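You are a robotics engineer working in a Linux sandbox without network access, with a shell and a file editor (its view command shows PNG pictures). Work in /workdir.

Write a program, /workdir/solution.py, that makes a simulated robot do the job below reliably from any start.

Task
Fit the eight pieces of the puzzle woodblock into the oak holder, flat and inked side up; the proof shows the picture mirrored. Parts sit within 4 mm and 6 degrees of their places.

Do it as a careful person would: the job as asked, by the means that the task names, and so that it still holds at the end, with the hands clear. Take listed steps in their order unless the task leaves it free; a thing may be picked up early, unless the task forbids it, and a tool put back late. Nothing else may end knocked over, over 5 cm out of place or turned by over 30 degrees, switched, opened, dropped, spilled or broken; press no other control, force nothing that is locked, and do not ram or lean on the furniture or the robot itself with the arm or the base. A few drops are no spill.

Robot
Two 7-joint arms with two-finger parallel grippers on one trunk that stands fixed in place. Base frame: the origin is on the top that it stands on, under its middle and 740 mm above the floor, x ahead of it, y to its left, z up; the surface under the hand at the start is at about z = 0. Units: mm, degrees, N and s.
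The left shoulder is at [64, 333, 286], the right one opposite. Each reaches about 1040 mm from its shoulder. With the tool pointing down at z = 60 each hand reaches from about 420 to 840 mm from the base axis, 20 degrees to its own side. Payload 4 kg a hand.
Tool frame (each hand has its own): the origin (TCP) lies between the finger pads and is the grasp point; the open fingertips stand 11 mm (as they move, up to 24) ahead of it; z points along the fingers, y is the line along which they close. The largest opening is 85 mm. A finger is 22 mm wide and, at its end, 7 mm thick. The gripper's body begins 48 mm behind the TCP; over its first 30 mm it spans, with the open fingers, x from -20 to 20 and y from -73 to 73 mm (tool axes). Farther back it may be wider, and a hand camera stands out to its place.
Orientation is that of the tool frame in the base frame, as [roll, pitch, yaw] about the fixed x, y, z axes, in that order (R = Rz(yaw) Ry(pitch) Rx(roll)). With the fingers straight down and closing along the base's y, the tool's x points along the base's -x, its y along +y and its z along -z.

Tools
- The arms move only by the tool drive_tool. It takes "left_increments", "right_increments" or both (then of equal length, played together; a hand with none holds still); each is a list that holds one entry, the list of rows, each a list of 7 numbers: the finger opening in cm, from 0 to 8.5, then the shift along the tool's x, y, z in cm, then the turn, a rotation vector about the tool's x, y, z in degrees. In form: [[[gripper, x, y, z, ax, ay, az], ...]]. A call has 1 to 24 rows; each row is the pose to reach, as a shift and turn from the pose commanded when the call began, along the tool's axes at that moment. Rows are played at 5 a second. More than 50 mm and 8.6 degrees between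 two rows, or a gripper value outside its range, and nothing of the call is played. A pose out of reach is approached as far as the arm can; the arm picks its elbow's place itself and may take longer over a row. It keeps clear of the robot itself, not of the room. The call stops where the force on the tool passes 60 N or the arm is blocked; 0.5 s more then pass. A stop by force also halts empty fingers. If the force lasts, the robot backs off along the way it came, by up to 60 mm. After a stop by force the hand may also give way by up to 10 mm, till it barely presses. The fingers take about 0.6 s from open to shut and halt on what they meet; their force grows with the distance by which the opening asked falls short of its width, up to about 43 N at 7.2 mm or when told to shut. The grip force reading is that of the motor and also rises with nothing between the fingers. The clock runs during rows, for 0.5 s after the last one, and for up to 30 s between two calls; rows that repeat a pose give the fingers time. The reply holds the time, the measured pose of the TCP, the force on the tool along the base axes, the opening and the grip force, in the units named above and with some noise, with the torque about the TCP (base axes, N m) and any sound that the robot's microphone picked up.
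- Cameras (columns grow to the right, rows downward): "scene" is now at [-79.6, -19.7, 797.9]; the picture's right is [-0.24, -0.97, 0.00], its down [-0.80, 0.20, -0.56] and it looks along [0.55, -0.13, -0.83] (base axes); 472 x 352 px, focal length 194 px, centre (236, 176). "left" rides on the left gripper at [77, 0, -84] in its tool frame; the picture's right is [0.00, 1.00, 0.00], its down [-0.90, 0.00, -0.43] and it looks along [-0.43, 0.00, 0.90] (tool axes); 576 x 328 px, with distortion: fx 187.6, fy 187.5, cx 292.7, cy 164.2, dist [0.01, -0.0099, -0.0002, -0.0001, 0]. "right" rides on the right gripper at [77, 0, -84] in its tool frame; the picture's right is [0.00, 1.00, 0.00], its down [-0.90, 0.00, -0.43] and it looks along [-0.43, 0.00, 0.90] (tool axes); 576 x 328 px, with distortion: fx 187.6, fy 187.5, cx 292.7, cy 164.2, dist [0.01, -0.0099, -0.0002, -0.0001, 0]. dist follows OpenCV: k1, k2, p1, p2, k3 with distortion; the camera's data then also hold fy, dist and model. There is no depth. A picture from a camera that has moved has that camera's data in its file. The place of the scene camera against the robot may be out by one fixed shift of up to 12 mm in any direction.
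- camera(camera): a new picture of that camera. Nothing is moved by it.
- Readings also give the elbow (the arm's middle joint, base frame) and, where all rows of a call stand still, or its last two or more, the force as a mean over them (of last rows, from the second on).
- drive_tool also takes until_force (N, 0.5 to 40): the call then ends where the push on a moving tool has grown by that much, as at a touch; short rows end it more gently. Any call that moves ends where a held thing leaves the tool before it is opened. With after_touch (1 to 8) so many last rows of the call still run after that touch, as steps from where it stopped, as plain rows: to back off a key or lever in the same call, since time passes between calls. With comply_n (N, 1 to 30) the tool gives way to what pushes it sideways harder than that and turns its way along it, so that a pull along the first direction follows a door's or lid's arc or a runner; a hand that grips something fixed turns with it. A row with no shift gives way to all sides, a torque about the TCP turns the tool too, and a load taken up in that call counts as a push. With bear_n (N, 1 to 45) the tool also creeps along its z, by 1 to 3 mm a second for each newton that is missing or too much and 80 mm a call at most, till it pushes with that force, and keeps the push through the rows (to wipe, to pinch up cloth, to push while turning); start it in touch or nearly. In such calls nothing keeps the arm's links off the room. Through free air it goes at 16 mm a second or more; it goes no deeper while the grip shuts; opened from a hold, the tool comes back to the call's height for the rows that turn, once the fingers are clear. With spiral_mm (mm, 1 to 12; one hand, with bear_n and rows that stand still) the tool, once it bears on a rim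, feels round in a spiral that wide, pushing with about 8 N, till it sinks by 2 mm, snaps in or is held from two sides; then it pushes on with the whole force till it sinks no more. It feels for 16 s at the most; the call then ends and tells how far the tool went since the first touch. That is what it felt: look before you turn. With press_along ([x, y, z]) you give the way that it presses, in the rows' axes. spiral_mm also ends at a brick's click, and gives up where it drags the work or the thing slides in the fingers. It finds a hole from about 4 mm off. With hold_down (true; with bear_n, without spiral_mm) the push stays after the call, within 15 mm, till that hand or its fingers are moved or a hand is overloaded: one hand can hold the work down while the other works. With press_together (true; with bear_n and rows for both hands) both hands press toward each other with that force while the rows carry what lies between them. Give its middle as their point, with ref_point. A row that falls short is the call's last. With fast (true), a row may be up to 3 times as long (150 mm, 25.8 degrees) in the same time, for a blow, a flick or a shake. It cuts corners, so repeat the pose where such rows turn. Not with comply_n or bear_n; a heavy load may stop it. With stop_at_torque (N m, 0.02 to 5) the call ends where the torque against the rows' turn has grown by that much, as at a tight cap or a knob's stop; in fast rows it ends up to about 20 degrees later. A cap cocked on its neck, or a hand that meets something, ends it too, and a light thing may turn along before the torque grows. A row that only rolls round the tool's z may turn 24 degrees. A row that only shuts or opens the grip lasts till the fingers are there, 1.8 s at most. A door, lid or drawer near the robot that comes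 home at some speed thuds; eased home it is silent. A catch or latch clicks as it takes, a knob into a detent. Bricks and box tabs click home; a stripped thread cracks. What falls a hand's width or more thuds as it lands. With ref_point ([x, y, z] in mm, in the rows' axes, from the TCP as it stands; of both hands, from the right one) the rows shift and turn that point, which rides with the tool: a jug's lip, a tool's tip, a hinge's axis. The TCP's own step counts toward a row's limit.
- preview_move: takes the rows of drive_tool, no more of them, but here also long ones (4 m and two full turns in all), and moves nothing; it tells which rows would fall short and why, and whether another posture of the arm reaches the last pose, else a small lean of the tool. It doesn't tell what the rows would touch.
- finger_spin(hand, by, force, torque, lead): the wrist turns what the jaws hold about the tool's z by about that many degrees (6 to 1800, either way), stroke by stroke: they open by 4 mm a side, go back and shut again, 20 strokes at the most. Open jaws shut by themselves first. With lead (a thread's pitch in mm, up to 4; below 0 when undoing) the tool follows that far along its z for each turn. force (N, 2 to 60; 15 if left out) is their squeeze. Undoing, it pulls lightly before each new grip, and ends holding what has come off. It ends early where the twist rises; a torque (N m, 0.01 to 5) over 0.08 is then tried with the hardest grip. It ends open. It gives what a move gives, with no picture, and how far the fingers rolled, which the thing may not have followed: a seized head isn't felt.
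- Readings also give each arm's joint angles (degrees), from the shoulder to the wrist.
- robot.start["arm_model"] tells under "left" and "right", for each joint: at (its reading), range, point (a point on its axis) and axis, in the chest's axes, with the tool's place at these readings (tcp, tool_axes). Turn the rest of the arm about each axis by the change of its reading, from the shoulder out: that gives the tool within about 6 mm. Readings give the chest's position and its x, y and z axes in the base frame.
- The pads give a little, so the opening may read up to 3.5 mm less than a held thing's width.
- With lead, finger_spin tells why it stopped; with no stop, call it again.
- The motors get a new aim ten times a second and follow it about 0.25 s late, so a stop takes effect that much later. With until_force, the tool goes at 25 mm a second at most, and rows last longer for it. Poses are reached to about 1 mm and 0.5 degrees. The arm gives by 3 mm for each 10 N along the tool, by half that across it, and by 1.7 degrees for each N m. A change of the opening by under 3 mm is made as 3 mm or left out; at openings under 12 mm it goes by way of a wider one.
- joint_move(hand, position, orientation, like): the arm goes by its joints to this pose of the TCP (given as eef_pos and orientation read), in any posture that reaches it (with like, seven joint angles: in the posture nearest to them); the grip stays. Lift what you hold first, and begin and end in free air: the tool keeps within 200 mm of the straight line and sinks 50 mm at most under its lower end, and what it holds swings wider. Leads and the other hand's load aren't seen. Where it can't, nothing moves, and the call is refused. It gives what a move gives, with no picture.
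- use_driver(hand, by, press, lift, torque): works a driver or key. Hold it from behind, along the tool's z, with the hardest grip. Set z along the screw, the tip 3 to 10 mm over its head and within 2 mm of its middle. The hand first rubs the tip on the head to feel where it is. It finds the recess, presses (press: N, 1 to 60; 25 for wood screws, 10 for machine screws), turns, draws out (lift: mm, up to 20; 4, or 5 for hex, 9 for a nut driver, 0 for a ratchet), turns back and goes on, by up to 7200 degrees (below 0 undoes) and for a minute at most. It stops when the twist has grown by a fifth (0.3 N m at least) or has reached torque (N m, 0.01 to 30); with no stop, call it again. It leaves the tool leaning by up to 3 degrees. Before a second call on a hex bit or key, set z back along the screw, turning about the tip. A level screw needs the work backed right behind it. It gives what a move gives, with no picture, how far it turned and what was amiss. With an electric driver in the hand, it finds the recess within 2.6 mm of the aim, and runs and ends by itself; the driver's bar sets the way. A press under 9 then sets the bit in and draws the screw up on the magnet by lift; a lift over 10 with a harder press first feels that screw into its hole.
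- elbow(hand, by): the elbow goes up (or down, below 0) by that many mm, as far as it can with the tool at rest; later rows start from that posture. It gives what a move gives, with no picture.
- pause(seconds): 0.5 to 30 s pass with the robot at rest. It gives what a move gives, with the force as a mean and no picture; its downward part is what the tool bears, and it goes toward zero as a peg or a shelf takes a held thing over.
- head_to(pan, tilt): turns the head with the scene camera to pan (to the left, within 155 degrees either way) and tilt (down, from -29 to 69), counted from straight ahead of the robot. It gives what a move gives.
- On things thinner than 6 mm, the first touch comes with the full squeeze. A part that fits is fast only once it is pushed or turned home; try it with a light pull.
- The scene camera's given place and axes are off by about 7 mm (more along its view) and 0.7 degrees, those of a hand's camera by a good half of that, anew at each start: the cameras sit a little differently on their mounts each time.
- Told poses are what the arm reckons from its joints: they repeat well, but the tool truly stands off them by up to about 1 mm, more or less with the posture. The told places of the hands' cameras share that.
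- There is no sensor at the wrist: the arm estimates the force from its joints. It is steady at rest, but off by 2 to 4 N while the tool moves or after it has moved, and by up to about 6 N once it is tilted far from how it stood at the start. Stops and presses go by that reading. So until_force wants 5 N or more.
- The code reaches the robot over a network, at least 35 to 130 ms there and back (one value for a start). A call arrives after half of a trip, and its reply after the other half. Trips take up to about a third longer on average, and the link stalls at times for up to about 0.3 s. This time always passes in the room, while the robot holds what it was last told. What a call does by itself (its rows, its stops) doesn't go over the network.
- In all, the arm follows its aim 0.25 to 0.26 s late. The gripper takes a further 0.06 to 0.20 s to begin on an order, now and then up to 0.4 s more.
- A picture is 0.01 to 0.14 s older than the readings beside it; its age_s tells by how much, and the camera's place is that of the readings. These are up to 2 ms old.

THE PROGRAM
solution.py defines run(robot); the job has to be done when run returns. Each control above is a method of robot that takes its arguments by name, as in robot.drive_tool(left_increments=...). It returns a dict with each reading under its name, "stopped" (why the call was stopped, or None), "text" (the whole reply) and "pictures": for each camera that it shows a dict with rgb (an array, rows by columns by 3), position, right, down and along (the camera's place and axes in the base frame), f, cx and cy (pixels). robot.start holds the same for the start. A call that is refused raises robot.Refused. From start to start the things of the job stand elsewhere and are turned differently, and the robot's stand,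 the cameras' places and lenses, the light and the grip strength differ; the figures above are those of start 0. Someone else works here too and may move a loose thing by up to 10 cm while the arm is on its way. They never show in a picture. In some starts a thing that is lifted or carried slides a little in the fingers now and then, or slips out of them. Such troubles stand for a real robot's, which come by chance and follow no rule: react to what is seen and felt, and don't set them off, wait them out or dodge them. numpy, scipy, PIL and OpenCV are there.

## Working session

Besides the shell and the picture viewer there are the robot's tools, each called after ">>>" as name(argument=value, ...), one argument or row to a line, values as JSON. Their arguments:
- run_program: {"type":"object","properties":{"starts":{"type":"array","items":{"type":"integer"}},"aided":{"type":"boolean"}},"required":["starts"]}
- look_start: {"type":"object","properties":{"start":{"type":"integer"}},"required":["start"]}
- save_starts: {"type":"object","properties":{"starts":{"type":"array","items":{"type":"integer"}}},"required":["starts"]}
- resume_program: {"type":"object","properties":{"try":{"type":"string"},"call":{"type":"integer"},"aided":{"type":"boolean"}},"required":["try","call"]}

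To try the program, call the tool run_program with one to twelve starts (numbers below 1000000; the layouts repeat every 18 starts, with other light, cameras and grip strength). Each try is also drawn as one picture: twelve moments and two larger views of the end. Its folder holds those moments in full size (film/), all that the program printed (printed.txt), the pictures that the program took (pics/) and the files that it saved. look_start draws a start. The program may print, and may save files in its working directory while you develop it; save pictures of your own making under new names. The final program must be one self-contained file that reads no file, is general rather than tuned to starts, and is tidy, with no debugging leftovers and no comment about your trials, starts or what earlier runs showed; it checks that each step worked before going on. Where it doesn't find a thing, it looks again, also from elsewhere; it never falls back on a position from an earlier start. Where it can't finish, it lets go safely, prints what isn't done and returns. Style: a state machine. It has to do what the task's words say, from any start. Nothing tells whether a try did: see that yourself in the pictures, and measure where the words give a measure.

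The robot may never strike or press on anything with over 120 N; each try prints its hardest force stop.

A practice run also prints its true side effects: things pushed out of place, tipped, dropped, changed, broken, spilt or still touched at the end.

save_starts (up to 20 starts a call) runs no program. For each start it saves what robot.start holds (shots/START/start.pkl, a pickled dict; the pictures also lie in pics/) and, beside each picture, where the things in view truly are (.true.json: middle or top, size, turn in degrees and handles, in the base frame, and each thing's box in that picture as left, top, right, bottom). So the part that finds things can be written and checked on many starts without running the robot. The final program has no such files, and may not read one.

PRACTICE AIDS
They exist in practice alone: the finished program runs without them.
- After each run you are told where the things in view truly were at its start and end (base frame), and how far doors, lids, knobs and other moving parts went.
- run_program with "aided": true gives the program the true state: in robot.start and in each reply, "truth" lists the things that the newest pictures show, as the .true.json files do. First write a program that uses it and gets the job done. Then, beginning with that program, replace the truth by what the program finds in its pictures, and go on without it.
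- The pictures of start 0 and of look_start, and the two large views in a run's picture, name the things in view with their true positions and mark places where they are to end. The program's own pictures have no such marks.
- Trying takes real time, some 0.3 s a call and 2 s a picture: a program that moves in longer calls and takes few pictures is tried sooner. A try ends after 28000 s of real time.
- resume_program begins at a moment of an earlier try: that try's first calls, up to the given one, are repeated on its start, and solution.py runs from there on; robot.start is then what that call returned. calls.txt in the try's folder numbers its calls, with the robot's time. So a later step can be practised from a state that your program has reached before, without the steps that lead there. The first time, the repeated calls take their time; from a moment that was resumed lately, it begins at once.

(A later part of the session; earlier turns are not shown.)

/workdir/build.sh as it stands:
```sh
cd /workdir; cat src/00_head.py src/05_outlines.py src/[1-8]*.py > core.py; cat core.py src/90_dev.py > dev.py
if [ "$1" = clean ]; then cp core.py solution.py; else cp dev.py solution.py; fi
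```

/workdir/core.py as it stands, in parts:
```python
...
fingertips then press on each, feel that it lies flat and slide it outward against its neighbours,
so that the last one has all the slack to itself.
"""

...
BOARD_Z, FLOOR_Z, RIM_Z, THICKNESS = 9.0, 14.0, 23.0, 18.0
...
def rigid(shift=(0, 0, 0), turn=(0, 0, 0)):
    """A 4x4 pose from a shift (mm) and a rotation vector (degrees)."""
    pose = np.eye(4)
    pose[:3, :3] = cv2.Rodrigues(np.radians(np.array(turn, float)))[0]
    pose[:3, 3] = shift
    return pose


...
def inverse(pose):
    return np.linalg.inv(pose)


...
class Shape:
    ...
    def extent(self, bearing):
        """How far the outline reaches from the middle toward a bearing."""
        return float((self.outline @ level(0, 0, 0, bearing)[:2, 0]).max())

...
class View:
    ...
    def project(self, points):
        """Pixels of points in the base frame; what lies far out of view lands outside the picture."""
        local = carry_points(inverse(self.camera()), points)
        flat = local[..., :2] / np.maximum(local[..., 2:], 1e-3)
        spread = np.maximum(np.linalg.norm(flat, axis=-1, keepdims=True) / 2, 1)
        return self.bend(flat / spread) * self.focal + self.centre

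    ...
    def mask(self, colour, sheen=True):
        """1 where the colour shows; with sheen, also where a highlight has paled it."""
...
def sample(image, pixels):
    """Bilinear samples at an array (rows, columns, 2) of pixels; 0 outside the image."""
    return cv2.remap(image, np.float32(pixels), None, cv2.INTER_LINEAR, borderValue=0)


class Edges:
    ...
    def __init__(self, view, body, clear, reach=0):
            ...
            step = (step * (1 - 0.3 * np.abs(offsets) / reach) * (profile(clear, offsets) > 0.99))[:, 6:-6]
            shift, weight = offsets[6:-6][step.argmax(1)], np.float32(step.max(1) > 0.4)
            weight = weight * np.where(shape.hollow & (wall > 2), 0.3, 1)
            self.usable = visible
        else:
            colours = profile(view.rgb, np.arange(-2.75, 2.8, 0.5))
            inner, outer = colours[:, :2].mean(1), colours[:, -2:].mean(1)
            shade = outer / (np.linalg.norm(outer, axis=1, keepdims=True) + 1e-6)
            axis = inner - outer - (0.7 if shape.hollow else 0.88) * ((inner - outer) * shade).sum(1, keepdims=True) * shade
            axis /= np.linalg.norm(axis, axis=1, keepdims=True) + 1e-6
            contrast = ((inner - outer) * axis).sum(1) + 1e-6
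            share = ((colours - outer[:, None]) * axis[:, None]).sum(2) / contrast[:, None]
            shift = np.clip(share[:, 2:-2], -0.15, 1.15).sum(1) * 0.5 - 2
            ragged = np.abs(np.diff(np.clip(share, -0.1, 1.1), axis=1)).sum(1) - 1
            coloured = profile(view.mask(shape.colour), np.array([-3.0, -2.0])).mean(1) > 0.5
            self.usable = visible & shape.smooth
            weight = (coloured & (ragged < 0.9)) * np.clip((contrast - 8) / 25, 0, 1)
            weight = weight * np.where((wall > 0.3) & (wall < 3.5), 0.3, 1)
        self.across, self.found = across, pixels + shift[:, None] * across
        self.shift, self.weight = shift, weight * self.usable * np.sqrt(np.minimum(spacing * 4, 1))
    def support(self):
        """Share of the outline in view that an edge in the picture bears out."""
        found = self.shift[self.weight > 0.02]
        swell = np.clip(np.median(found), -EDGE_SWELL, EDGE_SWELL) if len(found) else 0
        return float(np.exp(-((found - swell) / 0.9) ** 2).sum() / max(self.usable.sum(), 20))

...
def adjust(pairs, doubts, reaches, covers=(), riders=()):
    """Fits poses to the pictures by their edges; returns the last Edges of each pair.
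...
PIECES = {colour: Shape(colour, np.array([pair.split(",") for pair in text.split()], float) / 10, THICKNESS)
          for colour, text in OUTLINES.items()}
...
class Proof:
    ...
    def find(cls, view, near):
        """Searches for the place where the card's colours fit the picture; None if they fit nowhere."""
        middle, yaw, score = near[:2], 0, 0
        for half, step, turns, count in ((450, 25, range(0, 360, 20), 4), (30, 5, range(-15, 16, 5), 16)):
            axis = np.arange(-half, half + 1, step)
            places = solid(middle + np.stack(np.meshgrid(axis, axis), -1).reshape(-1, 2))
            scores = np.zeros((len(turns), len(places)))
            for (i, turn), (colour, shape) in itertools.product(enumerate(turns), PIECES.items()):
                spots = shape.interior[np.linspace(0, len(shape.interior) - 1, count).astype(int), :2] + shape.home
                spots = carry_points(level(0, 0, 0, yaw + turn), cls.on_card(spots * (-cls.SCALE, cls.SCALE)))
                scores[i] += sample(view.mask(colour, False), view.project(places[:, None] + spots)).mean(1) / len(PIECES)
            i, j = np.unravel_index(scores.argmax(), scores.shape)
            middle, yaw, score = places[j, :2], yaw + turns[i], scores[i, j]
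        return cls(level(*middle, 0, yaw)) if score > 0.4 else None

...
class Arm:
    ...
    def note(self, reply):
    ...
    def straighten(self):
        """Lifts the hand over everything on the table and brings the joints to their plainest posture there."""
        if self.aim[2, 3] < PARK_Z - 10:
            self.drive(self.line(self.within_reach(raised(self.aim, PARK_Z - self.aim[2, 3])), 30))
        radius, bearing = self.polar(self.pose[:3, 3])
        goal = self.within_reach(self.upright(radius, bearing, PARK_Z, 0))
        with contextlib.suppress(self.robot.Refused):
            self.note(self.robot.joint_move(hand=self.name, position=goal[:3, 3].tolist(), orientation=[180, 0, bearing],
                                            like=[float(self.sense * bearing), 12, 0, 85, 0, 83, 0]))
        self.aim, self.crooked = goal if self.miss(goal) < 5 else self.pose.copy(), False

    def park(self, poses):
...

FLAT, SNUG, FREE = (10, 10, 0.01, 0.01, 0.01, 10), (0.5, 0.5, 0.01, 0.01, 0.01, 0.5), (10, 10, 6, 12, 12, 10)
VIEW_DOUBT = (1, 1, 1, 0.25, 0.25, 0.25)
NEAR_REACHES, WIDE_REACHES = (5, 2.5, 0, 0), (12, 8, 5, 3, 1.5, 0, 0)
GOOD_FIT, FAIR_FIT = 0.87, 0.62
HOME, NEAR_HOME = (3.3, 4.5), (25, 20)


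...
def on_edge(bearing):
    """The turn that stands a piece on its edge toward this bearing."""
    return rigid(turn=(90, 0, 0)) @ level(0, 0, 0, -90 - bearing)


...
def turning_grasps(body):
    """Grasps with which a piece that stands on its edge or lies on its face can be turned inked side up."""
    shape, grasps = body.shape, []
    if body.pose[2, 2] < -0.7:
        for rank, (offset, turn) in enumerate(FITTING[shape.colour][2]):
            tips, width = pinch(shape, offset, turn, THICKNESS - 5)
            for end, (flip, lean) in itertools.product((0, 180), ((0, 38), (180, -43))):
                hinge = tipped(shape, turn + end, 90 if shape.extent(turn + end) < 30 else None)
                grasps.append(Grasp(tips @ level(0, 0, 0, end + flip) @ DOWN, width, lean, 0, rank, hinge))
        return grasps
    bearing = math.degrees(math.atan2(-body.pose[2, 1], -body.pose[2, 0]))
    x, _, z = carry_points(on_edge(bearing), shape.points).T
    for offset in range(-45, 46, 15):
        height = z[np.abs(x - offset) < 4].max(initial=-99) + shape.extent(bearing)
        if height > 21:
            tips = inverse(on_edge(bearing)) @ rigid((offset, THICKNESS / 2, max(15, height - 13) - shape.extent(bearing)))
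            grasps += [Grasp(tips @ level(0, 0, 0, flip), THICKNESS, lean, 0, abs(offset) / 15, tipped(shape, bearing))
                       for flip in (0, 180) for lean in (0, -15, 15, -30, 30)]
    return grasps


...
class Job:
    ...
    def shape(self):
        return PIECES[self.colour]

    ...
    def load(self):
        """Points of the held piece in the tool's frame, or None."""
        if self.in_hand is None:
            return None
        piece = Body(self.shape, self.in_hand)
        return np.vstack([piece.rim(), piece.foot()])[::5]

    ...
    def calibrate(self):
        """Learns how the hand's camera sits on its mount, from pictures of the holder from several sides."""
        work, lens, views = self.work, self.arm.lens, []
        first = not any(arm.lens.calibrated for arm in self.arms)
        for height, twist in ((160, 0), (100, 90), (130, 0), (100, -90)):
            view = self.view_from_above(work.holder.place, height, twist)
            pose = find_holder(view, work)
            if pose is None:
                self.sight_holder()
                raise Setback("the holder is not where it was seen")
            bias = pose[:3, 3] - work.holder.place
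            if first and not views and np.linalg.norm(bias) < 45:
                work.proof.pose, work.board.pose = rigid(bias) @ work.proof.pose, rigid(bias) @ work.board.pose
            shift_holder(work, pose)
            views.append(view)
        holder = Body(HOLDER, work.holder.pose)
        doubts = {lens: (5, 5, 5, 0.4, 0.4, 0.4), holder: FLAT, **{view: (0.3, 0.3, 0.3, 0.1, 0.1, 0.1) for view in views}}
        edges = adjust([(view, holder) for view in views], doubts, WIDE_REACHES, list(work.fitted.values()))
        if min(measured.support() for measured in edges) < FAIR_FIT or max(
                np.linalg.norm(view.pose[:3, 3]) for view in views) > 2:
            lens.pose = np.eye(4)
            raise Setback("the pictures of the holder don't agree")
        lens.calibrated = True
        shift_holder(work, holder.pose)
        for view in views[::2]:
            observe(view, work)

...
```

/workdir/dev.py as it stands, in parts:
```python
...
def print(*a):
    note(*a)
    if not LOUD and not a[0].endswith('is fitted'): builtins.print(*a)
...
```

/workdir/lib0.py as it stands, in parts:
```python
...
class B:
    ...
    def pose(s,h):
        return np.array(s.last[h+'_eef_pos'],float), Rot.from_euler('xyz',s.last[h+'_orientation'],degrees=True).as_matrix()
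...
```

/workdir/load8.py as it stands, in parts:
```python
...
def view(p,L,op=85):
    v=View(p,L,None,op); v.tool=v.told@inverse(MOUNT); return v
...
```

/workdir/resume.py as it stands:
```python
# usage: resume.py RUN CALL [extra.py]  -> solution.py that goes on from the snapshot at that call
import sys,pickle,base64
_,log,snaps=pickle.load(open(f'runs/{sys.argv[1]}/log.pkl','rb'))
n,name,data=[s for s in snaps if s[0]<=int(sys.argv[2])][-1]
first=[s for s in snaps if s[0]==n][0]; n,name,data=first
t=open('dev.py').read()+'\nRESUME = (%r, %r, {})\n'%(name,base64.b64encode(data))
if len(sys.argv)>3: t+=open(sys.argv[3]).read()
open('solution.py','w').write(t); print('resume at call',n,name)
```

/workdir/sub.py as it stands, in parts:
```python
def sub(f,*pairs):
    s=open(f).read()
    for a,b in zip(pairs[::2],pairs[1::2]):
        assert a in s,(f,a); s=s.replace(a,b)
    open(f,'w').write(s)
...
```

```bash
cd /workdir && grep -n "teal" runs/023_start39/trace.txt | grep -E "DROPPED|RECOVER|CHOOSE|FIND|PICK|PRESS" | head -30; head -12 runs/023_start39/calls.txt | cut -c1-120; wc -l runs/023_start39/calls.txt; python -c "
import pickle
_,log,snaps=pickle.load(open('runs/023_start39/log.pkl','rb')); print(len(log))"
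```

```text
337:#440 t=607 PICK teal left
341:CARRY teal: DROPPED
342:#449 t=619 RECOVER teal left
343:#451 t=621 CHOOSE teal left
344:#451 t=621 FIND teal left
346:#453 t=623 FIND teal left
347:#453 t=623 CHOOSE teal left
348:#453 t=623 PRESS teal left
349:PRESS teal: the left arm fell short
350:#457 t=628 RECOVER teal left
351:#460 t=632 CHOOSE teal left
352:#460 t=632 PRESS teal left
353:PRESS teal: the left arm fell short
354:#466 t=642 RECOVER teal left
355:#469 t=646 CHOOSE teal left
356:#469 t=646 PRESS teal left
357:PRESS teal: the left arm fell short
358:#475 t=656 RECOVER teal left
359:#478 t=660 CHOOSE teal left
360:#478 t=660 PRESS teal left
361:PRESS teal: the left arm fell short
362:#484 t=669 RECOVER teal left
363:#487 t=673 CHOOSE teal left
364:#487 t=673 PRESS teal left
365:PRESS teal: the left arm fell short
366:#493 t=683 RECOVER teal left
367:#496 t=686 CHOOSE teal left
368:#496 t=686 PRESS teal left
369:PRESS teal: the left arm fell short
370:#502 t=696 RECOVER teal left
1 5.2 s drive_tool
2 7.6 s drive_tool
3 9.2 s joint_move
4 14.4 s drive_tool
5 16.6 s drive_tool
6 19.1 s joint_move
7 19.1 s camera
8 22.9 s drive_tool
9 23.0 s camera
10 26.3 s drive_tool
11 28.2 s elbow
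12 28.3 s camera
634 runs/023_start39/calls.txt
627
```

```bash
cd /workdir && export OMP_NUM_THREADS=1 && python resume.py 023_start39 451
```

```text
resume at call 451 choose
```

>>> resume_program(
  try="023_start39",
  call=458,
)

```text
start 39: the program ran to its end; ended at 732 s after 68 calls; force stops 0; side effects: none; picture: runs/025_start39/film.png
truly, at the start (base frame, mm): orange woodblock piece middle [377.0, 373.0, 18.0], turned -104.0 degrees; yellow woodblock piece middle [350.0, 212.0, 18.0], turned -143.0 degrees; pink woodblock piece middle [416.0, -191.0, 18.0], turned -82.0 degrees; green woodblock piece middle [278.0, 350.0, 18.0], turned -140.0 degrees; purple woodblock piece middle [479.0, -289.0, 18.0], turned 11.0 degrees; teal woodblock piece middle [459.0, 259.0, 18.0], turned -90.0 degrees; blue woodblock piece middle [213.0, -302.0, 16.0], turned -15.0 degrees; red woodblock piece middle [340.0, -372.0, 18.0], turned -10.0 degrees; oak block holder middle [340.0, 10.0, 16.0], turned -90.0 degrees; woodblock work board middle [360.0, 10.0, 5.0], turned -90.0 degrees; woodblock proof middle [600.0, -90.0, 120.0], turned -90.0 degrees
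truly, at the end (base frame, mm): orange woodblock piece middle [363.0, 6.0, 23.0], turned -89.0 degrees; yellow woodblock piece middle [382.0, 58.0, 23.0], turned -90.0 degrees; pink woodblock piece middle [379.0, -29.0, 23.0], turned -90.0 degrees; green woodblock piece middle [356.0, 53.0, 23.0], turned -90.0 degrees; purple woodblock piece middle [350.0, -37.0, 23.0], turned -90.0 degrees; teal woodblock piece middle [316.0, 10.0, 23.0], turned -90.0 degrees; blue woodblock piece middle [292.0, -22.0, 23.0], turned -90.0 degrees; red woodblock piece middle [295.0, 55.0, 23.0], turned -90.0 degrees; paint jar lid middle [688.0, 781.0, 160.0], turned 24.0 degrees; paint pail lid middle [778.0, 507.0, 171.0], turned 12.0 degrees; paint jar middle [688.0, 781.0, 125.0], turned 24.0 degrees
truly, parts that move: titanium white pail handle turns from -126 (shut) to 126 (open) degrees: 126 at the start, 126 to 126 on the way, 126 at the end
PICK teal: the grip is not as wide as the piece
All eight pieces lie in the holder.
```

```bash
cd /workdir && cut -c1-200 runs/025_start39/trace.txt | head -70
```

```text
#0 t=0 CHOOSE teal left
#0 t=0 FIND teal left
      #2 observe teal(317.3 7.9 42.1 yaw -92.1 tilt 37.0)
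#2 t=623 FIND teal left
#2 t=623 CHOOSE teal left
#2 t=623 PICK teal left
      #2 best_grasp none
      #5 feel left 0.0 z 56.7
PICK teal: the grip is not as wide as the piece
#6 t=630 RECOVER teal left
#8 t=632 SET_ASIDE teal left
      #10 stop: stopped in row 11 (left hand): the force on the tool changed by as much as was asked; the 
      #10 feel left 13.0 z 57.7
#13 t=644 CHOOSE teal left
#13 t=644 FIND teal left
      #15 observe -
      #15 bare_patches [array([472.92, 126.28,  27.  ])]
#15 t=645 TURN_UP teal left
      #22 fit_tumbled [463.81 152.35  27.  ] x [ 0.    1.   -0.09] z [-1.    0.   -0.05] low 7.4
      #26 feel left 0.0 z 47.9
      #28 take_anyhow True of 190 cost 0.0 w 18.0 opening 18.0
#28 t=674 SET_ASIDE teal left
      #30 stop: stopped in row 12 (left hand): the force on the tool changed by as much as was asked; the 
      #30 feel left 9.7 z 45.6
#33 t=685 CHOOSE teal left
#33 t=685 FIND teal left
      #35 observe teal(441.9 216.7 27.0 yaw -88.3 tilt 0.0)
#35 t=687 FIND teal left
#35 t=687 CHOOSE teal left
#35 t=687 PICK teal left
      #35 best_grasp cost 0.0 left lean 0 roll 0 w 23.7 at [-2.    1.42] fits True twist -72
      #37 observe teal(441.8 216.7 27.0 yaw -88.2 tilt 0.0)
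      #39 feel left 0.0 z 44.6
#43 t=696 CARRY teal left
#44 t=699 INSERT teal left
      #45 see_over_holder at [-0.59 -0.36  0.01] entry [-0.1   0.54  0.19] clear 0.15 of 0.86 bottom 42.6..43.9 inhand [-0.2  0.3  0.7] [-0.1  0.1  0.2]
      #47 see_over_holder at [ 0.16  1.1  -0.08] entry [-0.09  0.54  0.15] clear 0.58 of 0.89 bottom 35.8..36.0 inhand [0.1 0.3 0.7] [-0.2  0.   0.1]
      #48 stop: stopped in row 10 (left hand): the force on the tool changed by as much as was asked; the 
      #48 feel left 9.5 z 56.1
      #49 see_over_holder at [ 0.35  1.82 -0.04] entry [-0.11  0.57  0.16] clear -0.10 of 0.87 bottom 20.0..21.6 inhand [0.  0.3 0.8] [-0.3  0.5  0.1]
#52 t=708 VERIFY teal left
      #53 see_in_holder [0.48 1.78 0.02] z 32.0..32.0 felt False holder (340.3 10.1 23.0 yaw -89.9 tilt 0.0)
#53 t=708 PRESS teal left
      #56 stop: stopped in row 8 (left hand): the force on the tool changed by as much as was asked; the c
      #56 feel left 4.8 z 55.8
#60 t=719 VERIFY teal left
      #61 see_in_holder [-0.26  0.26 -0.26] z 32.0..32.0 felt True holder (339.9 10.3 23.0 yaw -89.9 tilt 0.0)
teal is fitted
#61 t=719 CHOOSE teal left
#61 t=719 INSPECT None left
      #65 examine red 0.98 [-0.  -0.1  0.1] blu 0.96 [ 0.3 -0.   0.1] pin 0.96 [0.1 0.4 0.1] yel 0.97 [-0.1  0.6  0.4] ora 0.97 [-0.   0.8  0.7] gre 0.94 [ 0.7  0.3 -0.6] pur 0.99 [0.4 0.7 0.1] tea 0.
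#65 t=723 CHOOSE None left
#65 t=723 FINISH None left
All eight pieces lie in the holder.
```

```bash
cd /workdir && sh build.sh && awk 'length>120{print FILENAME": "FNR": "length}' src/[0-8]*.py; python -m pyflakes core.py 2>&1 | head; python - <<'E'
import ast,re,collections
src=open('core.py').read(); t=ast.parse(src)
names=collections.Counter(re.findall(r'[A-Za-z_][A-Za-z_0-9]*',src))
for n in ast.walk(t):
    if isinstance(n,(ast.FunctionDef,ast.ClassDef)) and names[n.name]<2: print('unused def',n.name)
    if isinstance(n,ast.Name) and isinstance(n.ctx,ast.Store) and names[n.id]<2: print('unused name',n.id,n.lineno)
    if isinstance(n,ast.Attribute) and isinstance(n.ctx,ast.Store) and names[n.attr]<2: print('unused attr',n.attr,n.lineno)
for f in ast.walk(t):
    if isinstance(f,ast.FunctionDef):
        st={n.id for n in ast.walk(f) if isinstance(n,ast.Name) and isinstance(n.ctx,ast.Store)}|{a.arg for a in f.args.args}
        ld={n.id for n in ast.walk(f) if isinstance(n,ast.Name) and isinstance(n.ctx,ast.Load)}
        u=st-ld-{'_','self','cls'}
        if u: print(f.name,u)
E
cat src/05_outlines.py | cut -c1-130 | head -12; cat sub.py
```

```text
src/20_vision.py: 141: 124
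src/30_scene.py: 34: 122
src/40_arm.py: 197: 121
src/65_tumbled.py: 98: 123
src/70_job.py: 135: 123
python3.13: No module named pyflakes
unused def survey
unused def choose
unused def pick
unused def turn_up
unused def carry
unused def insert
unused def verify
unused def set_aside
unused def recover
unused def inspect
unused def finish
# The puzzle's outlines as they lie in the holder (x to the right, y to the top of the picture), in 0.1 mm.
OUTLINES = {
    "red": "-892,-265 -895,-274 -895,-288 -895,-593 -896,-613 -894,-622 -891,-631 -886,-638 -878,-643 -863,-645 "
           "-29,-645 -19,-644 -11,-640 -2,-630 -3,-617 -15,-602 -37,-583 -143,-499 -192,-465 -312,-392 -342,-376 "
           "-379,-359 -476,-320 -518,-306 -609,-280 -698,-263 -752,-256 -832,-250 -867,-248 -876,-249 -885,-254 "
           "-888,-257",
    "blue": "-252,-398 -251,-409 -250,-413 -243,-421 -167,-470 -122,-502 -33,-573 43,-639 51,-644 61,-645 "
            "856,-645 876,-643 885,-638 892,-630 895,-620 895,-395 893,-385 888,-376 882,-367 873,-362 868,-361 "
            "732,-400 703,-407 669,-412 614,-417 584,-419 554,-418 504,-413 397,-392 229,-343 205,-337 106,-321 "
            "81,-319 56,-318 -23,-324 -63,-331 -97,-338 -193,-365 -241,-382 -248,-389",
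    "yellow": "-131,625 -140,637 -148,642 -157,644 -852,645 -872,643 -881,639 -885,637 -891,629 -894,620 -895,605 "
              "-895,255 -894,245 -890,236 -888,232 -880,227 -870,227 -860,232 -796,288 -769,309 -714,344 -678,363 "
def sub(f,*pairs):
    s=open(f).read()
    for a,b in zip(pairs[::2],pairs[1::2]):
        assert a in s,(f,a); s=s.replace(a,b)
    open(f,'w').write(s)
def cut(f,start,end,new):
    s=open(f).read(); i=s.index(start); j=s.index(end,i+1) if end else len(s); open(f,'w').write(s[:i]+new+s[j:])
```

```bash
cd /workdir && python - <<'E'
from sub import sub
sub('src/20_vision.py',
"""            axis = inner - outer - (0.7 if shape.hollow else 0.88) * ((inner - outer) * shade).sum(1, keepdims=True) * shade
            axis /= np.linalg.norm(axis, axis=1, keepdims=True) + 1e-6
            contrast = ((inner - outer) * axis).sum(1) + 1e-6
""","""            change = inner - outer
            axis = change - (0.7 if shape.hollow else 0.88) * (change * shade).sum(1, keepdims=True) * shade
            axis /= np.linalg.norm(axis, axis=1, keepdims=True) + 1e-6
            contrast = (change * axis).sum(1) + 1e-6
""")
sub('src/30_scene.py',
"""                scores[i] += sample(view.mask(colour, False), view.project(places[:, None] + spots)).mean(1) / len(PIECES)
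""","""                shown = sample(view.mask(colour, sheen=False), view.project(places[:, None] + spots))
                scores[i] += shown.mean(1) / len(PIECES)
""")
sub('src/40_arm.py',
"""            self.note(self.robot.joint_move(hand=self.name, position=goal[:3, 3].tolist(), orientation=[180, 0, bearing],
                                            like=[float(self.sense * bearing), 12, 0, 85, 0, 83, 0]))
""","""            self.note(self.robot.joint_move(
                hand=self.name, position=goal[:3, 3].tolist(), orientation=[180, 0, bearing],
                like=[float(self.sense * bearing), 12, 0, 85, 0, 83, 0]))
""")
sub('src/65_tumbled.py',
"""            tips = inverse(on_edge(bearing)) @ rigid((offset, THICKNESS / 2, max(15, height - 13) - shape.extent(bearing)))
""","""            above_middle = max(15, height - 13) - shape.extent(bearing)
            tips = inverse(on_edge(bearing)) @ rigid((offset, THICKNESS / 2, above_middle))
""")
sub('src/70_job.py',
"""        doubts = {lens: (5, 5, 5, 0.4, 0.4, 0.4), holder: FLAT, **{view: (0.3, 0.3, 0.3, 0.1, 0.1, 0.1) for view in views}}
        edges = adjust([(view, holder) for view in views], doubts, WIDE_REACHES, list(work.fitted.values()))
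        if min(measured.support() for measured in edges) < FAIR_FIT or max(
                np.linalg.norm(view.pose[:3, 3]) for view in views) > 2:
""","""        doubts = {lens: MOUNT_DOUBT, holder: FLAT, **dict.fromkeys(views, ARM_DOUBT)}
        edges = adjust([(view, holder) for view in views], doubts, WIDE_REACHES, list(work.fitted.values()))
        if (min(measured.support() for measured in edges) < FAIR_FIT
                or max(np.linalg.norm(view.pose[:3, 3]) for view in views) > 2):
""")
sub('src/60_track.py',
"""FLAT, SNUG, FREE = (10, 10, 0.01, 0.01, 0.01, 10), (0.5, 0.5, 0.01, 0.01, 0.01, 0.5), (10, 10, 6, 12, 12, 10)
VIEW_DOUBT = (1, 1, 1, 0.25, 0.25, 0.25)
NEAR_REACHES, WIDE_REACHES = (5, 2.5, 0, 0), (12, 8, 5, 3, 1.5, 0, 0)
GOOD_FIT, FAIR_FIT = 0.87, 0.62
HOME, NEAR_HOME = (3.3, 4.5), (25, 20)
""","""# How far a pose may be out: three shifts in mm, three turns in degrees.
FLAT = (10, 10, 0.01, 0.01, 0.01, 10)
SNUG = (0.5, 0.5, 0.01, 0.01, 0.01, 0.5)
FREE = (10, 10, 6, 12, 12, 10)
MOUNT_DOUBT = (5, 5, 5, 0.4, 0.4, 0.4)
ARM_DOUBT = (0.3, 0.3, 0.3, 0.1, 0.1, 0.1)
VIEW_DOUBT = (1, 1, 1, 0.25, 0.25, 0.25)

NEAR_REACHES, WIDE_REACHES = (5, 2.5, 0, 0), (12, 8, 5, 3, 1.5, 0, 0)  # px
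GOOD_FIT, FAIR_FIT = 0.87, 0.62
HOME, NEAR_HOME = (3.3, 4.5), (25, 20)  # mm, degrees
""")
sub('src/00_head.py',
"""so that the last one has all the slack to itself.
""","""so that the last one has all the slack to itself. A piece that has moved or slipped is looked for
anew; one that has tumbled or lies wedged is first laid on the board, inked side up.
""")
E
sh build.sh && awk 'length>120{print FILENAME": "FNR": "length}' src/[0-8]*.py; sed -n 40,50p core.py; export OMP_NUM_THREADS=1; timeout 500 python t_plan.py | tail -25
```

```text
    "oak": (33, 6, 0, 0.46, 0.46, 0.85, 0.25),
    "bare": (31, 6.5, 0, 0.4, 0.4, 0.75, 0.15),
    "wood": (33, 14, 0, 0.15, 0.15, 0.46, 0.3),
}

# The puzzle's outlines as they lie in the holder (x to the right, y to the top of the picture), in 0.1 mm.
OUTLINES = {
    "red": "-892,-265 -895,-274 -895,-288 -895,-593 -896,-613 -894,-622 -891,-631 -886,-638 -878,-643 -863,-645 "
           "-29,-645 -19,-644 -11,-640 -2,-630 -3,-617 -15,-602 -37,-583 -143,-499 -192,-465 -312,-392 -342,-376 "
           "-379,-359 -476,-320 -518,-306 -609,-280 -698,-263 -752,-256 -832,-250 -867,-248 -876,-249 -885,-254 "
           "-888,-257",
left -134.7 [ 569.2   75.5 -130.8  177.8  667.1] [165.  185.9 666.7]
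right -141.0 [ 563.3   74.9 -155.2  171.8  669.8] [ 249.9 -342.   661. ]
0 red:r21/l-10/r6/STAGE blu:r1 pin:r3 yel:r1 ora:r0 gre:r2 pur:r2 tea:r1 0.1
left -140.8 [ 582.6   82.7 -147.7  151.3  678.3] [214.  285.8 675.1]
right 136.4 [507.7  73.7 176.1  90.2 696.7] [ 227.  -524.   619.9]
1 red:r4 blu:l5 pin:l5 yel:l1 ora:l1 gre:r2 pur:r15/l10/STAGE tea:l3 0.3
2 red:l5 blu:l3 pin:l1 yel:l3 ora:l2 gre:l3 pur:r6 tea:l3 0.2
3 red:r8 blu:l5 pin:l2 yel:l1 ora:l0 gre:l12/l-10/STAGE pur:l17/l-20/STAGE tea:l1 0.3
4 red:l5 blu:l3 pin:l1 yel:l5 ora:l3 gre:l0 pur:r6 tea:l3 0.2
5 red:l13/STAGE blu:l6 pin:l2 yel:r4 ora:r14/l-10/STAGE gre:l16/l-30/STAGE pur:r3 tea:l5 0.5
6 red:l8 blu:l3 pin:l4 yel:l3 ora:r4 gre:l3 pur:l15/l10/STAGE tea:l3 0.3
7 red:r5 blu:l4 pin:l0 yel:l3 ora:l1 gre:l3 pur:l0 tea:l2 0.2
8 red:r5 blu:r2 pin:r1 yel:r1 ora:r5 gre:r2 pur:r7 tea:r1 0.2
9 red:r5 blu:r1 pin:r1 yel:l3 ora:l0 gre:l2 pur:l1 tea:l2 0.2
10 red:r7 blu:l4 pin:l3 yel:r3 ora:r3 gre:l15/l-30/STAGE pur:l4 tea:l1 0.3
11 red:r3 blu:r1 pin:r1 yel:r4 ora:r2 gre:r3 pur:r16/l30/STAGE tea:r0 0.2
12 red:l12/STAGE blu:l12/STAGE pin:r2 yel:l15/l-20/STAGE ora:l10/STAGE gre:l11/l-10/STAGE pur:l3 tea:l11/STAGE 0.6
13 red:r6 blu:r14/l-10/STAGE pin:r3 yel:r3 ora:l4 gre:l14/l-30/STAGE pur:l3 tea:l3 0.3
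14 red:r4 blu:l5 pin:l3 yel:l4 ora:l5 gre:l13/l-20/STAGE pur:l3 tea:l2 0.2
15 red:r8 blu:l4 pin:l1 yel:l3 ora:l2 gre:l2 pur:l0 tea:l2 0.2
16 red:l3 blu:l4 pin:l2 yel:l14/l-30/STAGE ora:r2 gre:l14/l-20/STAGE pur:l2 tea:l2 0.2
17 red:r16/l-30/STAGE blu:r2 pin:r1 yel:r4 ora:r1 gre:r3 pur:r2 tea:r1 0.2
```

```bash
cd /workdir && sh build.sh && tail -3 solution.py
```

```text
    except Exception: traceback.print_exc(file=sys.stdout)
    finally:
        if type(robot).__name__ != 'Fake': open('trace.txt', 'w').write('\n'.join(TRACE) + '\n'); pickle.dump((slim(robot.start), rec.log, rec.snaps), open('log.pkl', 'wb'))
```

>>> run_program(
  starts=[54,55,56,57,58,59,60,61,62],
)

```text
start 54: the program ran to its end; ended at 3 s after 3 calls; force stops 0; side effects: none; picture: runs/026_start54/film.png
truly, at the start (base frame, mm): orange woodblock piece middle [261.0, 15.0, 9.0], turned 14.0 degrees; yellow woodblock piece middle [351.0, -79.0, 18.0], turned 115.0 degrees; pink woodblock piece middle [702.0, -367.0, 18.0], turned 62.0 degrees; green woodblock piece middle [264.0, -146.0, 18.0], turned -67.0 degrees; purple woodblock piece middle [634.0, -554.0, 18.0], turned 77.0 degrees; teal woodblock piece middle [424.0, -58.0, 18.0], turned -45.0 degrees; blue woodblock piece middle [554.0, -507.0, 18.0], turned 42.0 degrees; red woodblock piece middle [780.0, -538.0, 18.0], turned -124.0 degrees; woodblock proof middle [771.0, -205.0, 120.0], turned -45.0 degrees; woodblock work board middle [530.0, -304.0, 5.0], turned -45.0 degrees; oak block holder middle [516.0, -318.0, 16.0], turned -45.0 degrees; steel ruler middle [745.0, 191.0, 3.0], turned 134.0 degrees; titanium white pail handle middle [517.0, 315.0, 105.0], turned to 126.0 degrees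 (shut -126.0, open 126.0); painted card cut-out middle [648.0, 249.0, 6.0], turned 149.0 degrees; painted card cut-out middle [651.0, 261.0, 5.0], turned 146.0 degrees; paint pail lid middle [474.0, 343.0, 171.0], turned 57.0 degrees
truly, at the end (base frame, mm): orange woodblock piece middle [261.0, 15.0, 9.0], turned 14.0 degrees; yellow woodblock piece middle [351.0, -79.0, 18.0], turned 115.0 degrees; pink woodblock piece middle [702.0, -367.0, 18.0], turned 62.0 degrees; green woodblock piece middle [264.0, -146.0, 18.0], turned -67.0 degrees; purple woodblock piece middle [634.0, -554.0, 18.0], turned 77.0 degrees; teal woodblock piece middle [424.0, -58.0, 18.0], turned -45.0 degrees; blue woodblock piece middle [554.0, -507.0, 18.0], turned 42.0 degrees; red woodblock piece middle [780.0, -538.0, 18.0], turned -124.0 degrees; oak block holder middle [516.0, -318.0, 16.0], turned -45.0 degrees; woodblock work board middle [530.0, -304.0, 5.0], turned -45.0 degrees; woodblock proof middle [771.0, -205.0, 120.0], turned -45.0 degrees
truly, parts that move: titanium white pail handle turns from -126 (shut) to 126 (open) degrees: 126 at the start, 126 to 126 on the way, 126 at the end
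SURVEY : the left arm fell short
Not fitted: red, blue, pink, yellow, orange, green, purple, teal

start 55: the program ran to its end; ended at 510 s after 391 calls; force stops 0; side effects: none; picture: runs/026_start55/film.png
truly, at the start (base frame, mm): orange woodblock piece middle [363.0, 418.0, 14.0], turned 179.0 degrees; yellow woodblock piece middle [366.0, 199.0, 18.0], turned -124.0 degrees; pink woodblock piece middle [456.0, -203.0, 18.0], turned -89.0 degrees; green woodblock piece middle [274.0, 223.0, 18.0], turned -79.0 degrees; purple woodblock piece middle [439.0, -294.0, 18.0], turned -11.0 degrees; teal woodblock piece middle [459.0, 259.0, 18.0], turned -90.0 degrees; blue woodblock piece middle [269.0, -318.0, 18.0], turned -89.0 degrees; red woodblock piece middle [467.0, -389.0, 17.0], turned -69.0 degrees; woodblock proof middle [600.0, -90.0, 120.0], turned -90.0 degrees; woodblock work board middle [360.0, 10.0, 5.0], turned -90.0 degrees; oak block holder middle [340.0, 10.0, 16.0], turned -90.0 degrees
truly, at the end (base frame, mm): orange woodblock piece middle [363.0, 5.0, 23.0], turned -92.0 degrees; yellow woodblock piece middle [382.0, 58.0, 23.0], turned -90.0 degrees; pink woodblock piece middle [379.0, -29.0, 23.0], turned -90.0 degrees; green woodblock piece middle [356.0, 54.0, 23.0], turned -90.0 degrees; purple woodblock piece middle [350.0, -37.0, 23.0], turned -90.0 degrees; teal woodblock piece middle [315.0, 10.0, 23.0], turned -90.0 degrees; blue woodblock piece middle [292.0, -22.0, 23.0], turned -90.0 degrees; red woodblock piece middle [295.0, 55.0, 23.0], turned -90.0 degrees; paint jar lid middle [688.0, 781.0, 160.0], turned 24.0 degrees; paint pail lid middle [778.0, 507.0, 171.0], turned 12.0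 degrees; paint jar middle [688.0, 781.0, 125.0], turned 24.0 degrees
truly, parts that move: titanium white pail handle turns from -126 (shut) to 126 (open) degrees: 126 at the start, 126 to 126 on the way, 126 at the end
CARRY red: stopped in row 14 (right hand): the held thing left the tool; the commanded pose is now the measured one
CARRY red: stopped in row 5 (right hand): the held thing left the tool; the commanded pose is now the measured one
CARRY red: stopped in row 10 (right hand): the held thing left the tool; the commanded pose is now the measured one
CARRY purple: stopped in row 5 (right hand): the held thing left the tool; the commanded pose is now the measured one
All eight pieces lie in the holder.

start 56: the program ran to its end; ended at 409 s after 288 calls; force stops 0; side effects: none; picture: runs/026_start56/film.png
truly, at the start (base frame, mm): orange woodblock piece middle [363.0, 510.0, 16.0], turned 116.0 degrees; yellow woodblock piece middle [264.0, 516.0, 15.0], turned -165.0 degrees; pink woodblock piece middle [415.0, -92.0, 18.0], turned -82.0 degrees; green woodblock piece middle [335.0, 301.0, 18.0], turned -41.0 degrees; purple woodblock piece middle [491.0, -242.0, 18.0], turned -118.0 degrees; teal woodblock piece middle [469.0, 426.0, 18.0], turned -78.0 degrees; blue woodblock piece middle [366.0, -282.0, 18.0], turned 152.0 degrees; red woodblock piece middle [255.0, -96.0, 18.0], turned 21.0 degrees; oak block holder middle [340.0, 110.0, 16.0], turned -90.0 degrees; woodblock work board middle [360.0, 110.0, 5.0], turned -90.0 degrees; woodblock proof middle [600.0, 10.0, 120.0], turned -90.0 degrees
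truly, at the end (base frame, mm): orange woodblock piece middle [363.0, 105.0, 23.0], turned -89.0 degrees; yellow woodblock piece middle [382.0, 158.0, 23.0], turned -90.0 degrees; pink woodblock piece middle [379.0, 71.0, 23.0], turned -90.0 degrees; green woodblock piece middle [357.0, 153.0, 23.0], turned -89.0 degrees; purple woodblock piece middle [350.0, 63.0, 23.0], turned -90.0 degrees; teal woodblock piece middle [316.0, 110.0, 23.0], turned -90.0 degrees; blue woodblock piece middle [292.0, 78.0, 23.0], turned -89.0 degrees; red woodblock piece middle [295.0, 154.0, 23.0], turned -90.0 degrees; paint pail lid middle [778.0, 607.0, 171.0], turned 12.0 degrees
truly, parts that move: titanium white pail handle turns from -126 (shut) to 126 (open) degrees: 126 at the start, 126 to 126 on the way, 126 at the end
PICK orange: the piece is not where it was
PICK orange: the piece is not where it was
All eight pieces lie in the holder.

start 57: the program ran to its end; ended at 587 s after 431 calls; force stops 0; side effects: none; picture: runs/026_start57/film.png
truly, at the start (base frame, mm): orange woodblock piece middle [377.0, 373.0, 18.0], turned -104.0 degrees; yellow woodblock piece middle [350.0, 212.0, 18.0], turned -143.0 degrees; pink woodblock piece middle [416.0, -191.0, 18.0], turned -82.0 degrees; green woodblock piece middle [278.0, 350.0, 18.0], turned -140.0 degrees; purple woodblock piece middle [479.0, -289.0, 18.0], turned 11.0 degrees; teal woodblock piece middle [459.0, 259.0, 18.0], turned -90.0 degrees; blue woodblock piece middle [213.0, -302.0, 16.0], turned -15.0 degrees; red woodblock piece middle [340.0, -372.0, 18.0], turned -10.0 degrees; woodblock proof middle [600.0, -90.0, 120.0], turned -90.0 degrees; oak block holder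 middle [340.0, 10.0, 16.0], turned -90.0 degrees; woodblock work board middle [360.0, 10.0, 5.0], turned -90.0 degrees
truly, at the end (base frame, mm): orange woodblock piece middle [363.0, 6.0, 23.0], turned -87.0 degrees; yellow woodblock piece middle [382.0, 58.0, 23.0], turned -90.0 degrees; pink woodblock piece middle [379.0, -29.0, 23.0], turned -90.0 degrees; green woodblock piece middle [356.0, 54.0, 23.0], turned -88.0 degrees; purple woodblock piece middle [350.0, -37.0, 23.0], turned -89.0 degrees; teal woodblock piece middle [315.0, 11.0, 23.0], turned -90.0 degrees; blue woodblock piece middle [292.0, -22.0, 23.0], turned -90.0 degrees; red woodblock piece middle [295.0, 55.0, 23.0], turned -90.0 degrees; paint jar lid middle [688.0, 781.0, 160.0], turned 24.0 degrees; paint pail lid middle [778.0, 507.0, 171.0], turned 12.0 degrees; paint jar middle [688.0, 781.0, 125.0], turned 24.0 degrees
truly, parts that move: titanium white pail handle turns from -126 (shut) to 126 (open) degrees: 126 at the start, 126 to 126 on the way, 126 at the end
PICK blue: stopped in row 7 (left hand): the held thing left the tool; the commanded pose is now the measured one
PICK pink: stopped in row 6 (left hand): the held thing left the tool; the commanded pose is now the measured one
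VERIFY orange: the piece is not seated
PICK orange: the grip is not as wide as the piece
RECOVER orange: stopped in row 3 (left hand): the held thing left the tool; the commanded pose is now the measured one
PICK green: stopped in row 6 (left hand): the held thing left the tool; the commanded pose is now the measured one
CARRY green: stopped in row 8 (left hand): the held thing left the tool; the commanded pose is now the measured one
All eight pieces lie in the holder.

start 58: the program ran to its end; ended at 405 s after 290 calls; force stops 0; side effects: none; picture: runs/026_start58/film.png
truly, at the start (base frame, mm): orange woodblock piece middle [333.0, 285.0, 18.0], turned 111.0 degrees; yellow woodblock piece middle [291.0, 420.0, 18.0], turned 28.0 degrees; pink woodblock piece middle [392.0, -70.0, 18.0], turned 93.0 degrees; green woodblock piece middle [412.0, 513.0, 15.0], turned 180.0 degrees; purple woodblock piece middle [488.0, -260.0, 20.0], turned 16.0 degrees; teal woodblock piece middle [459.0, 359.0, 18.0], turned -90.0 degrees; blue woodblock piece middle [470.0, -197.0, 18.0], turned 178.0 degrees; red woodblock piece middle [280.0, -272.0, 18.0], turned -159.0 degrees; oak block holder middle [340.0, 110.0, 16.0], turned -90.0 degrees; woodblock work board middle [360.0, 110.0, 5.0], turned -90.0 degrees; woodblock proof middle [600.0, 10.0, 120.0], turned -90.0 degrees
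truly, at the end (base frame, mm): orange woodblock piece middle [363.0, 106.0, 23.0], turned -90.0 degrees; yellow woodblock piece middle [382.0, 158.0, 23.0], turned -90.0 degrees; pink woodblock piece middle [379.0, 71.0, 23.0], turned -90.0 degrees; green woodblock piece middle [356.0, 154.0, 23.0], turned -89.0 degrees; purple woodblock piece middle [350.0, 63.0, 23.0], turned -89.0 degrees; teal woodblock piece middle [315.0, 110.0, 23.0], turned -90.0 degrees; blue woodblock piece middle [292.0, 78.0, 23.0], turned -90.0 degrees; red woodblock piece middle [295.0, 155.0, 23.0], turned -90.0 degrees; paint pail lid middle [778.0, 607.0, 171.0], turned 12.0 degrees
truly, parts that move: titanium white pail handle turns from -126 (shut) to 126 (open) degrees: 126 at the start, 126 to 126 on the way, 126 at the end
All eight pieces lie in the holder.

start 59: the program ran to its end; ended at 516 s after 346 calls; force stops 0; side effects: none; picture: runs/026_start59/film.png
truly, at the start (base frame, mm): orange woodblock piece middle [166.0, 304.0, 18.0], turned -19.0 degrees; yellow woodblock piece middle [266.0, 299.0, 18.0], turned -124.0 degrees; pink woodblock piece middle [310.0, -63.0, 18.0], turned 152.0 degrees; green woodblock piece middle [195.0, 502.0, 18.0], turned -44.0 degrees; purple woodblock piece middle [395.0, -232.0, 18.0], turned -77.0 degrees; teal woodblock piece middle [331.0, 508.0, 17.0], turned 112.0 degrees; blue woodblock piece middle [145.0, -88.0, 18.0], turned 101.0 degrees; red woodblock piece middle [205.0, -222.0, 18.0], turned 7.0 degrees; woodblock proof middle [500.0, 10.0, 120.0], turned -90.0 degrees; woodblock work board middle [260.0, 110.0, 5.0], turned -90.0 degrees; oak block holder middle [240.0,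 110.0, 16.0], turned -90.0 degrees
truly, at the end (base frame, mm): orange woodblock piece middle [263.0, 106.0, 23.0], turned -90.0 degrees; yellow woodblock piece middle [282.0, 158.0, 23.0], turned -90.0 degrees; pink woodblock piece middle [279.0, 72.0, 23.0], turned -90.0 degrees; green woodblock piece middle [256.0, 154.0, 23.0], turned -89.0 degrees; purple woodblock piece middle [250.0, 63.0, 23.0], turned -90.0 degrees; teal woodblock piece middle [215.0, 110.0, 23.0], turned -90.0 degrees; blue woodblock piece middle [192.0, 79.0, 23.0], turned -90.0 degrees; red woodblock piece middle [195.0, 155.0, 23.0], turned -90.0 degrees; paint pail lid middle [678.0, 607.0, 171.0], turned 12.0 degrees; titanium white pail handle middle [688.0, 557.0, 105.0], turned to 126.0 degrees (shut -126.0, open 126.0); paint pail middle [678.0, 607.0, 88.0], turned 12.0 degrees; paint jar lid middle [588.0, 881.0, 160.0], turned 24.0 degrees; paint jar middle [588.0, 881.0, 125.0], turned 24.0 degrees
truly, parts that move: titanium white pail handle turns from -126 (shut) to 126 (open) degrees: 126 at the start, 126 to 126 on the way, 126 at the end
CARRY pink: stopped in row 17 (right hand): the held thing left the tool; the commanded pose is now the measured one
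All eight pieces lie in the holder.

start 60: the program ran to its end; ended at 523 s after 363 calls; force stops 0; side effects: none; picture: runs/026_start60/film.png
truly, at the start (base frame, mm): orange woodblock piece middle [240.0, 311.0, 18.0], turned 91.0 degrees; yellow woodblock piece middle [328.0, 302.0, 18.0], turned -169.0 degrees; pink woodblock piece middle [410.0, -119.0, 18.0], turned 97.0 degrees; green woodblock piece middle [353.0, 464.0, 14.0], turned 20.0 degrees; purple woodblock piece middle [456.0, -272.0, 16.0], turned -159.0 degrees; teal woodblock piece middle [352.0, 216.0, 18.0], turned 173.0 degrees; blue woodblock piece middle [202.0, -228.0, 18.0], turned 106.0 degrees; red woodblock piece middle [283.0, -290.0, 18.0], turned 80.0 degrees; woodblock proof middle [550.0, -40.0, 120.0], turned -90.0 degrees; oak block holder middle [290.0, 60.0, 16.0], turned -90.0 degrees; woodblock work board middle [310.0, 60.0, 5.0], turned -90.0 degrees
truly, at the end (base frame, mm): orange woodblock piece middle [313.0, 56.0, 23.0], turned -88.0 degrees; yellow woodblock piece middle [332.0, 108.0, 23.0], turned -90.0 degrees; pink woodblock piece middle [329.0, 21.0, 23.0], turned -90.0 degrees; green woodblock piece middle [306.0, 104.0, 23.0], turned -89.0 degrees; purple woodblock piece middle [300.0, 14.0, 23.0], turned -89.0 degrees; teal woodblock piece middle [266.0, 60.0, 23.0], turned -90.0 degrees; blue woodblock piece middle [242.0, 28.0, 23.0], turned -90.0 degrees; red woodblock piece middle [245.0, 105.0, 23.0], turned -90.0 degrees; paint pail lid middle [728.0, 557.0, 171.0], turned 12.0 degrees; paint jar lid middle [638.0, 831.0, 160.0], turned 24.0 degrees; titanium white pail handle middle [738.0, 507.0, 105.0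], turned to 126.0 degrees (shut -126.0, open 126.0); paint jar middle [638.0, 831.0, 125.0], turned 24.0 degrees; paint pail middle [728.0, 557.0, 88.0], turned 12.0 degrees
truly, parts that move: titanium white pail handle turns from -126 (shut) to 126 (open) degrees: 126 at the start, 126 to 126 on the way, 126 at the end
CARRY blue: stopped in row 15 (left hand): the held thing left the tool; the commanded pose is now the measured one
All eight pieces lie in the holder.

start 61: the program ran to its end; ended at 407 s after 296 calls; force stops 0; side effects: none; picture: runs/026_start61/film.png
truly, at the start (base frame, mm): orange woodblock piece middle [377.0, 587.0, 18.0], turned 8.0 degrees; yellow woodblock piece middle [296.0, 397.0, 18.0], turned -67.0 degrees; pink woodblock piece middle [351.0, -20.0, 18.0], turned -178.0 degrees; green woodblock piece middle [283.0, 510.0, 18.0], turned -112.0 degrees; purple woodblock piece middle [473.0, -163.0, 18.0], turned 72.0 degrees; teal woodblock piece middle [433.0, 406.0, 18.0], turned 41.0 degrees; blue woodblock piece middle [217.0, -37.0, 17.0], turned 46.0 degrees; red woodblock piece middle [342.0, -103.0, 18.0], turned 171.0 degrees; woodblock proof middle [600.0, 110.0, 120.0], turned -90.0 degrees; oak block holder middle [340.0, 210.0, 16.0], turned -90.0 degrees; woodblock work board middle [360.0, 210.0, 5.0], turned -90.0 degrees; titanium white pail handle middle [789.0, 657.0, 105.0], turned to 126.0 degrees (shut -126.0, open 126.0); paint pail lid middle [778.0, 707.0, 171.0], turned 12.0 degrees
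truly, at the end (base frame, mm): orange woodblock piece middle [363.0, 205.0, 23.0], turned -90.0 degrees; yellow woodblock piece middle [382.0, 258.0, 23.0], turned -90.0 degrees; pink woodblock piece middle [379.0, 171.0, 23.0], turned -90.0 degrees; green woodblock piece middle [356.0, 253.0, 23.0], turned -89.0 degrees; purple woodblock piece middle [350.0, 163.0, 23.0], turned -89.0 degrees; teal woodblock piece middle [315.0, 210.0, 23.0], turned -90.0 degrees; blue woodblock piece middle [292.0, 178.0, 23.0], turned -90.0 degrees; red woodblock piece middle [296.0, 254.0, 23.0], turned -90.0 degrees
truly, parts that move: titanium white pail handle turns from -126 (shut) to 126 (open) degrees: 126 at the start, 126 to 126 on the way, 126 at the end
CARRY purple: stopped in row 8 (left hand): the held thing left the tool; the commanded pose is now the measured one
CARRY teal: stopped in row 8 (left hand): the held thing left the tool; the commanded pose is now the measured one
All eight pieces lie in the holder.

start 62: the program ran to its end; ended at 360 s after 273 calls; force stops 0; side effects: none; picture: runs/026_start62/film.png
truly, at the start (base frame, mm): orange woodblock piece middle [142.0, -40.0, 14.0], turned 131.0 degrees; yellow woodblock piece middle [311.0, -162.0, 18.0], turned -43.0 degrees; pink woodblock piece middle [641.0, -407.0, 18.0], turned -37.0 degrees; green woodblock piece middle [229.0, -81.0, 18.0], turned -40.0 degrees; purple woodblock piece middle [752.0, -531.0, 18.0], turned -131.0 degrees; teal woodblock piece middle [332.0, -4.0, 18.0], turned 163.0 degrees; blue woodblock piece middle [505.0, -516.0, 18.0], turned 168.0 degrees; red woodblock piece middle [662.0, -625.0, 18.0], turned -102.0 degrees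; oak block holder middle [445.0, -318.0, 16.0], turned -45.0 degrees; woodblock proof middle [700.0, -205.0, 120.0], turned -45.0 degrees; woodblock work board middle [460.0, -304.0, 5.0], turned -45.0 degrees; steel ruler middle [675.0, 191.0, 3.0], turned 134.0 degrees; titanium white pail handle middle [447.0, 315.0, 105.0], turned to 126.0 degrees (shut -126.0, open 126.0); painted card cut-out middle [578.0, 249.0, 6.0], turned 149.0 degrees; paint pail lid middle [404.0, 343.0, 171.0], turned 57.0 degrees; painted card cut-out middle [580.0, 261.0, 5.0], turned 146.0 degrees
truly, at the end (base frame, mm): orange woodblock piece middle [465.0, -305.0, 23.0], turned -45.0 degrees; yellow woodblock piece middle [441.0, -255.0, 23.0], turned -45.0 degrees; pink woodblock piece middle [501.0, -319.0, 23.0], turned -45.0 degrees; green woodblock piece middle [426.0, -276.0, 23.0], turned -45.0 degrees; purple woodblock piece middle [486.0, -344.0, 23.0], turned -45.0 degrees; teal woodblock piece middle [429.0, -335.0, 23.0], turned -45.0 degrees; blue woodblock piece middle [435.0, -375.0, 23.0], turned -44.0 degrees; red woodblock piece middle [382.0, -318.0, 23.0], turned -45.0 degrees; paint jar lid middle [250.0, 530.0, 160.0], turned 69.0 degrees; paint jar middle [250.0, 530.0, 125.0], turned 69.0 degrees; paint jar lid middle [349.0, 592.0, 77.0], turned 60.0 degrees; paint pail lid middle [404.0, 343.0, 171.0], turned 57.0 degrees; paint jar lid middle [251.0, 530.0, 77.0], turned 60.0 degrees; paint jar middle [349.0, 592.0, 42.0], turned 60.0 degrees; paint jar lid middle [146.0, 473.0, 160.0], turned 69.0 degrees; paint jar middle [251.0, 530.0, 42.0], turned 60.0 degrees
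truly, parts that move: titanium white pail handle turns from -126 (shut) to 126 (open) degrees: 126 at the start, 126 to 126 on the way, 126 at the end
All eight pieces lie in the holder.
```

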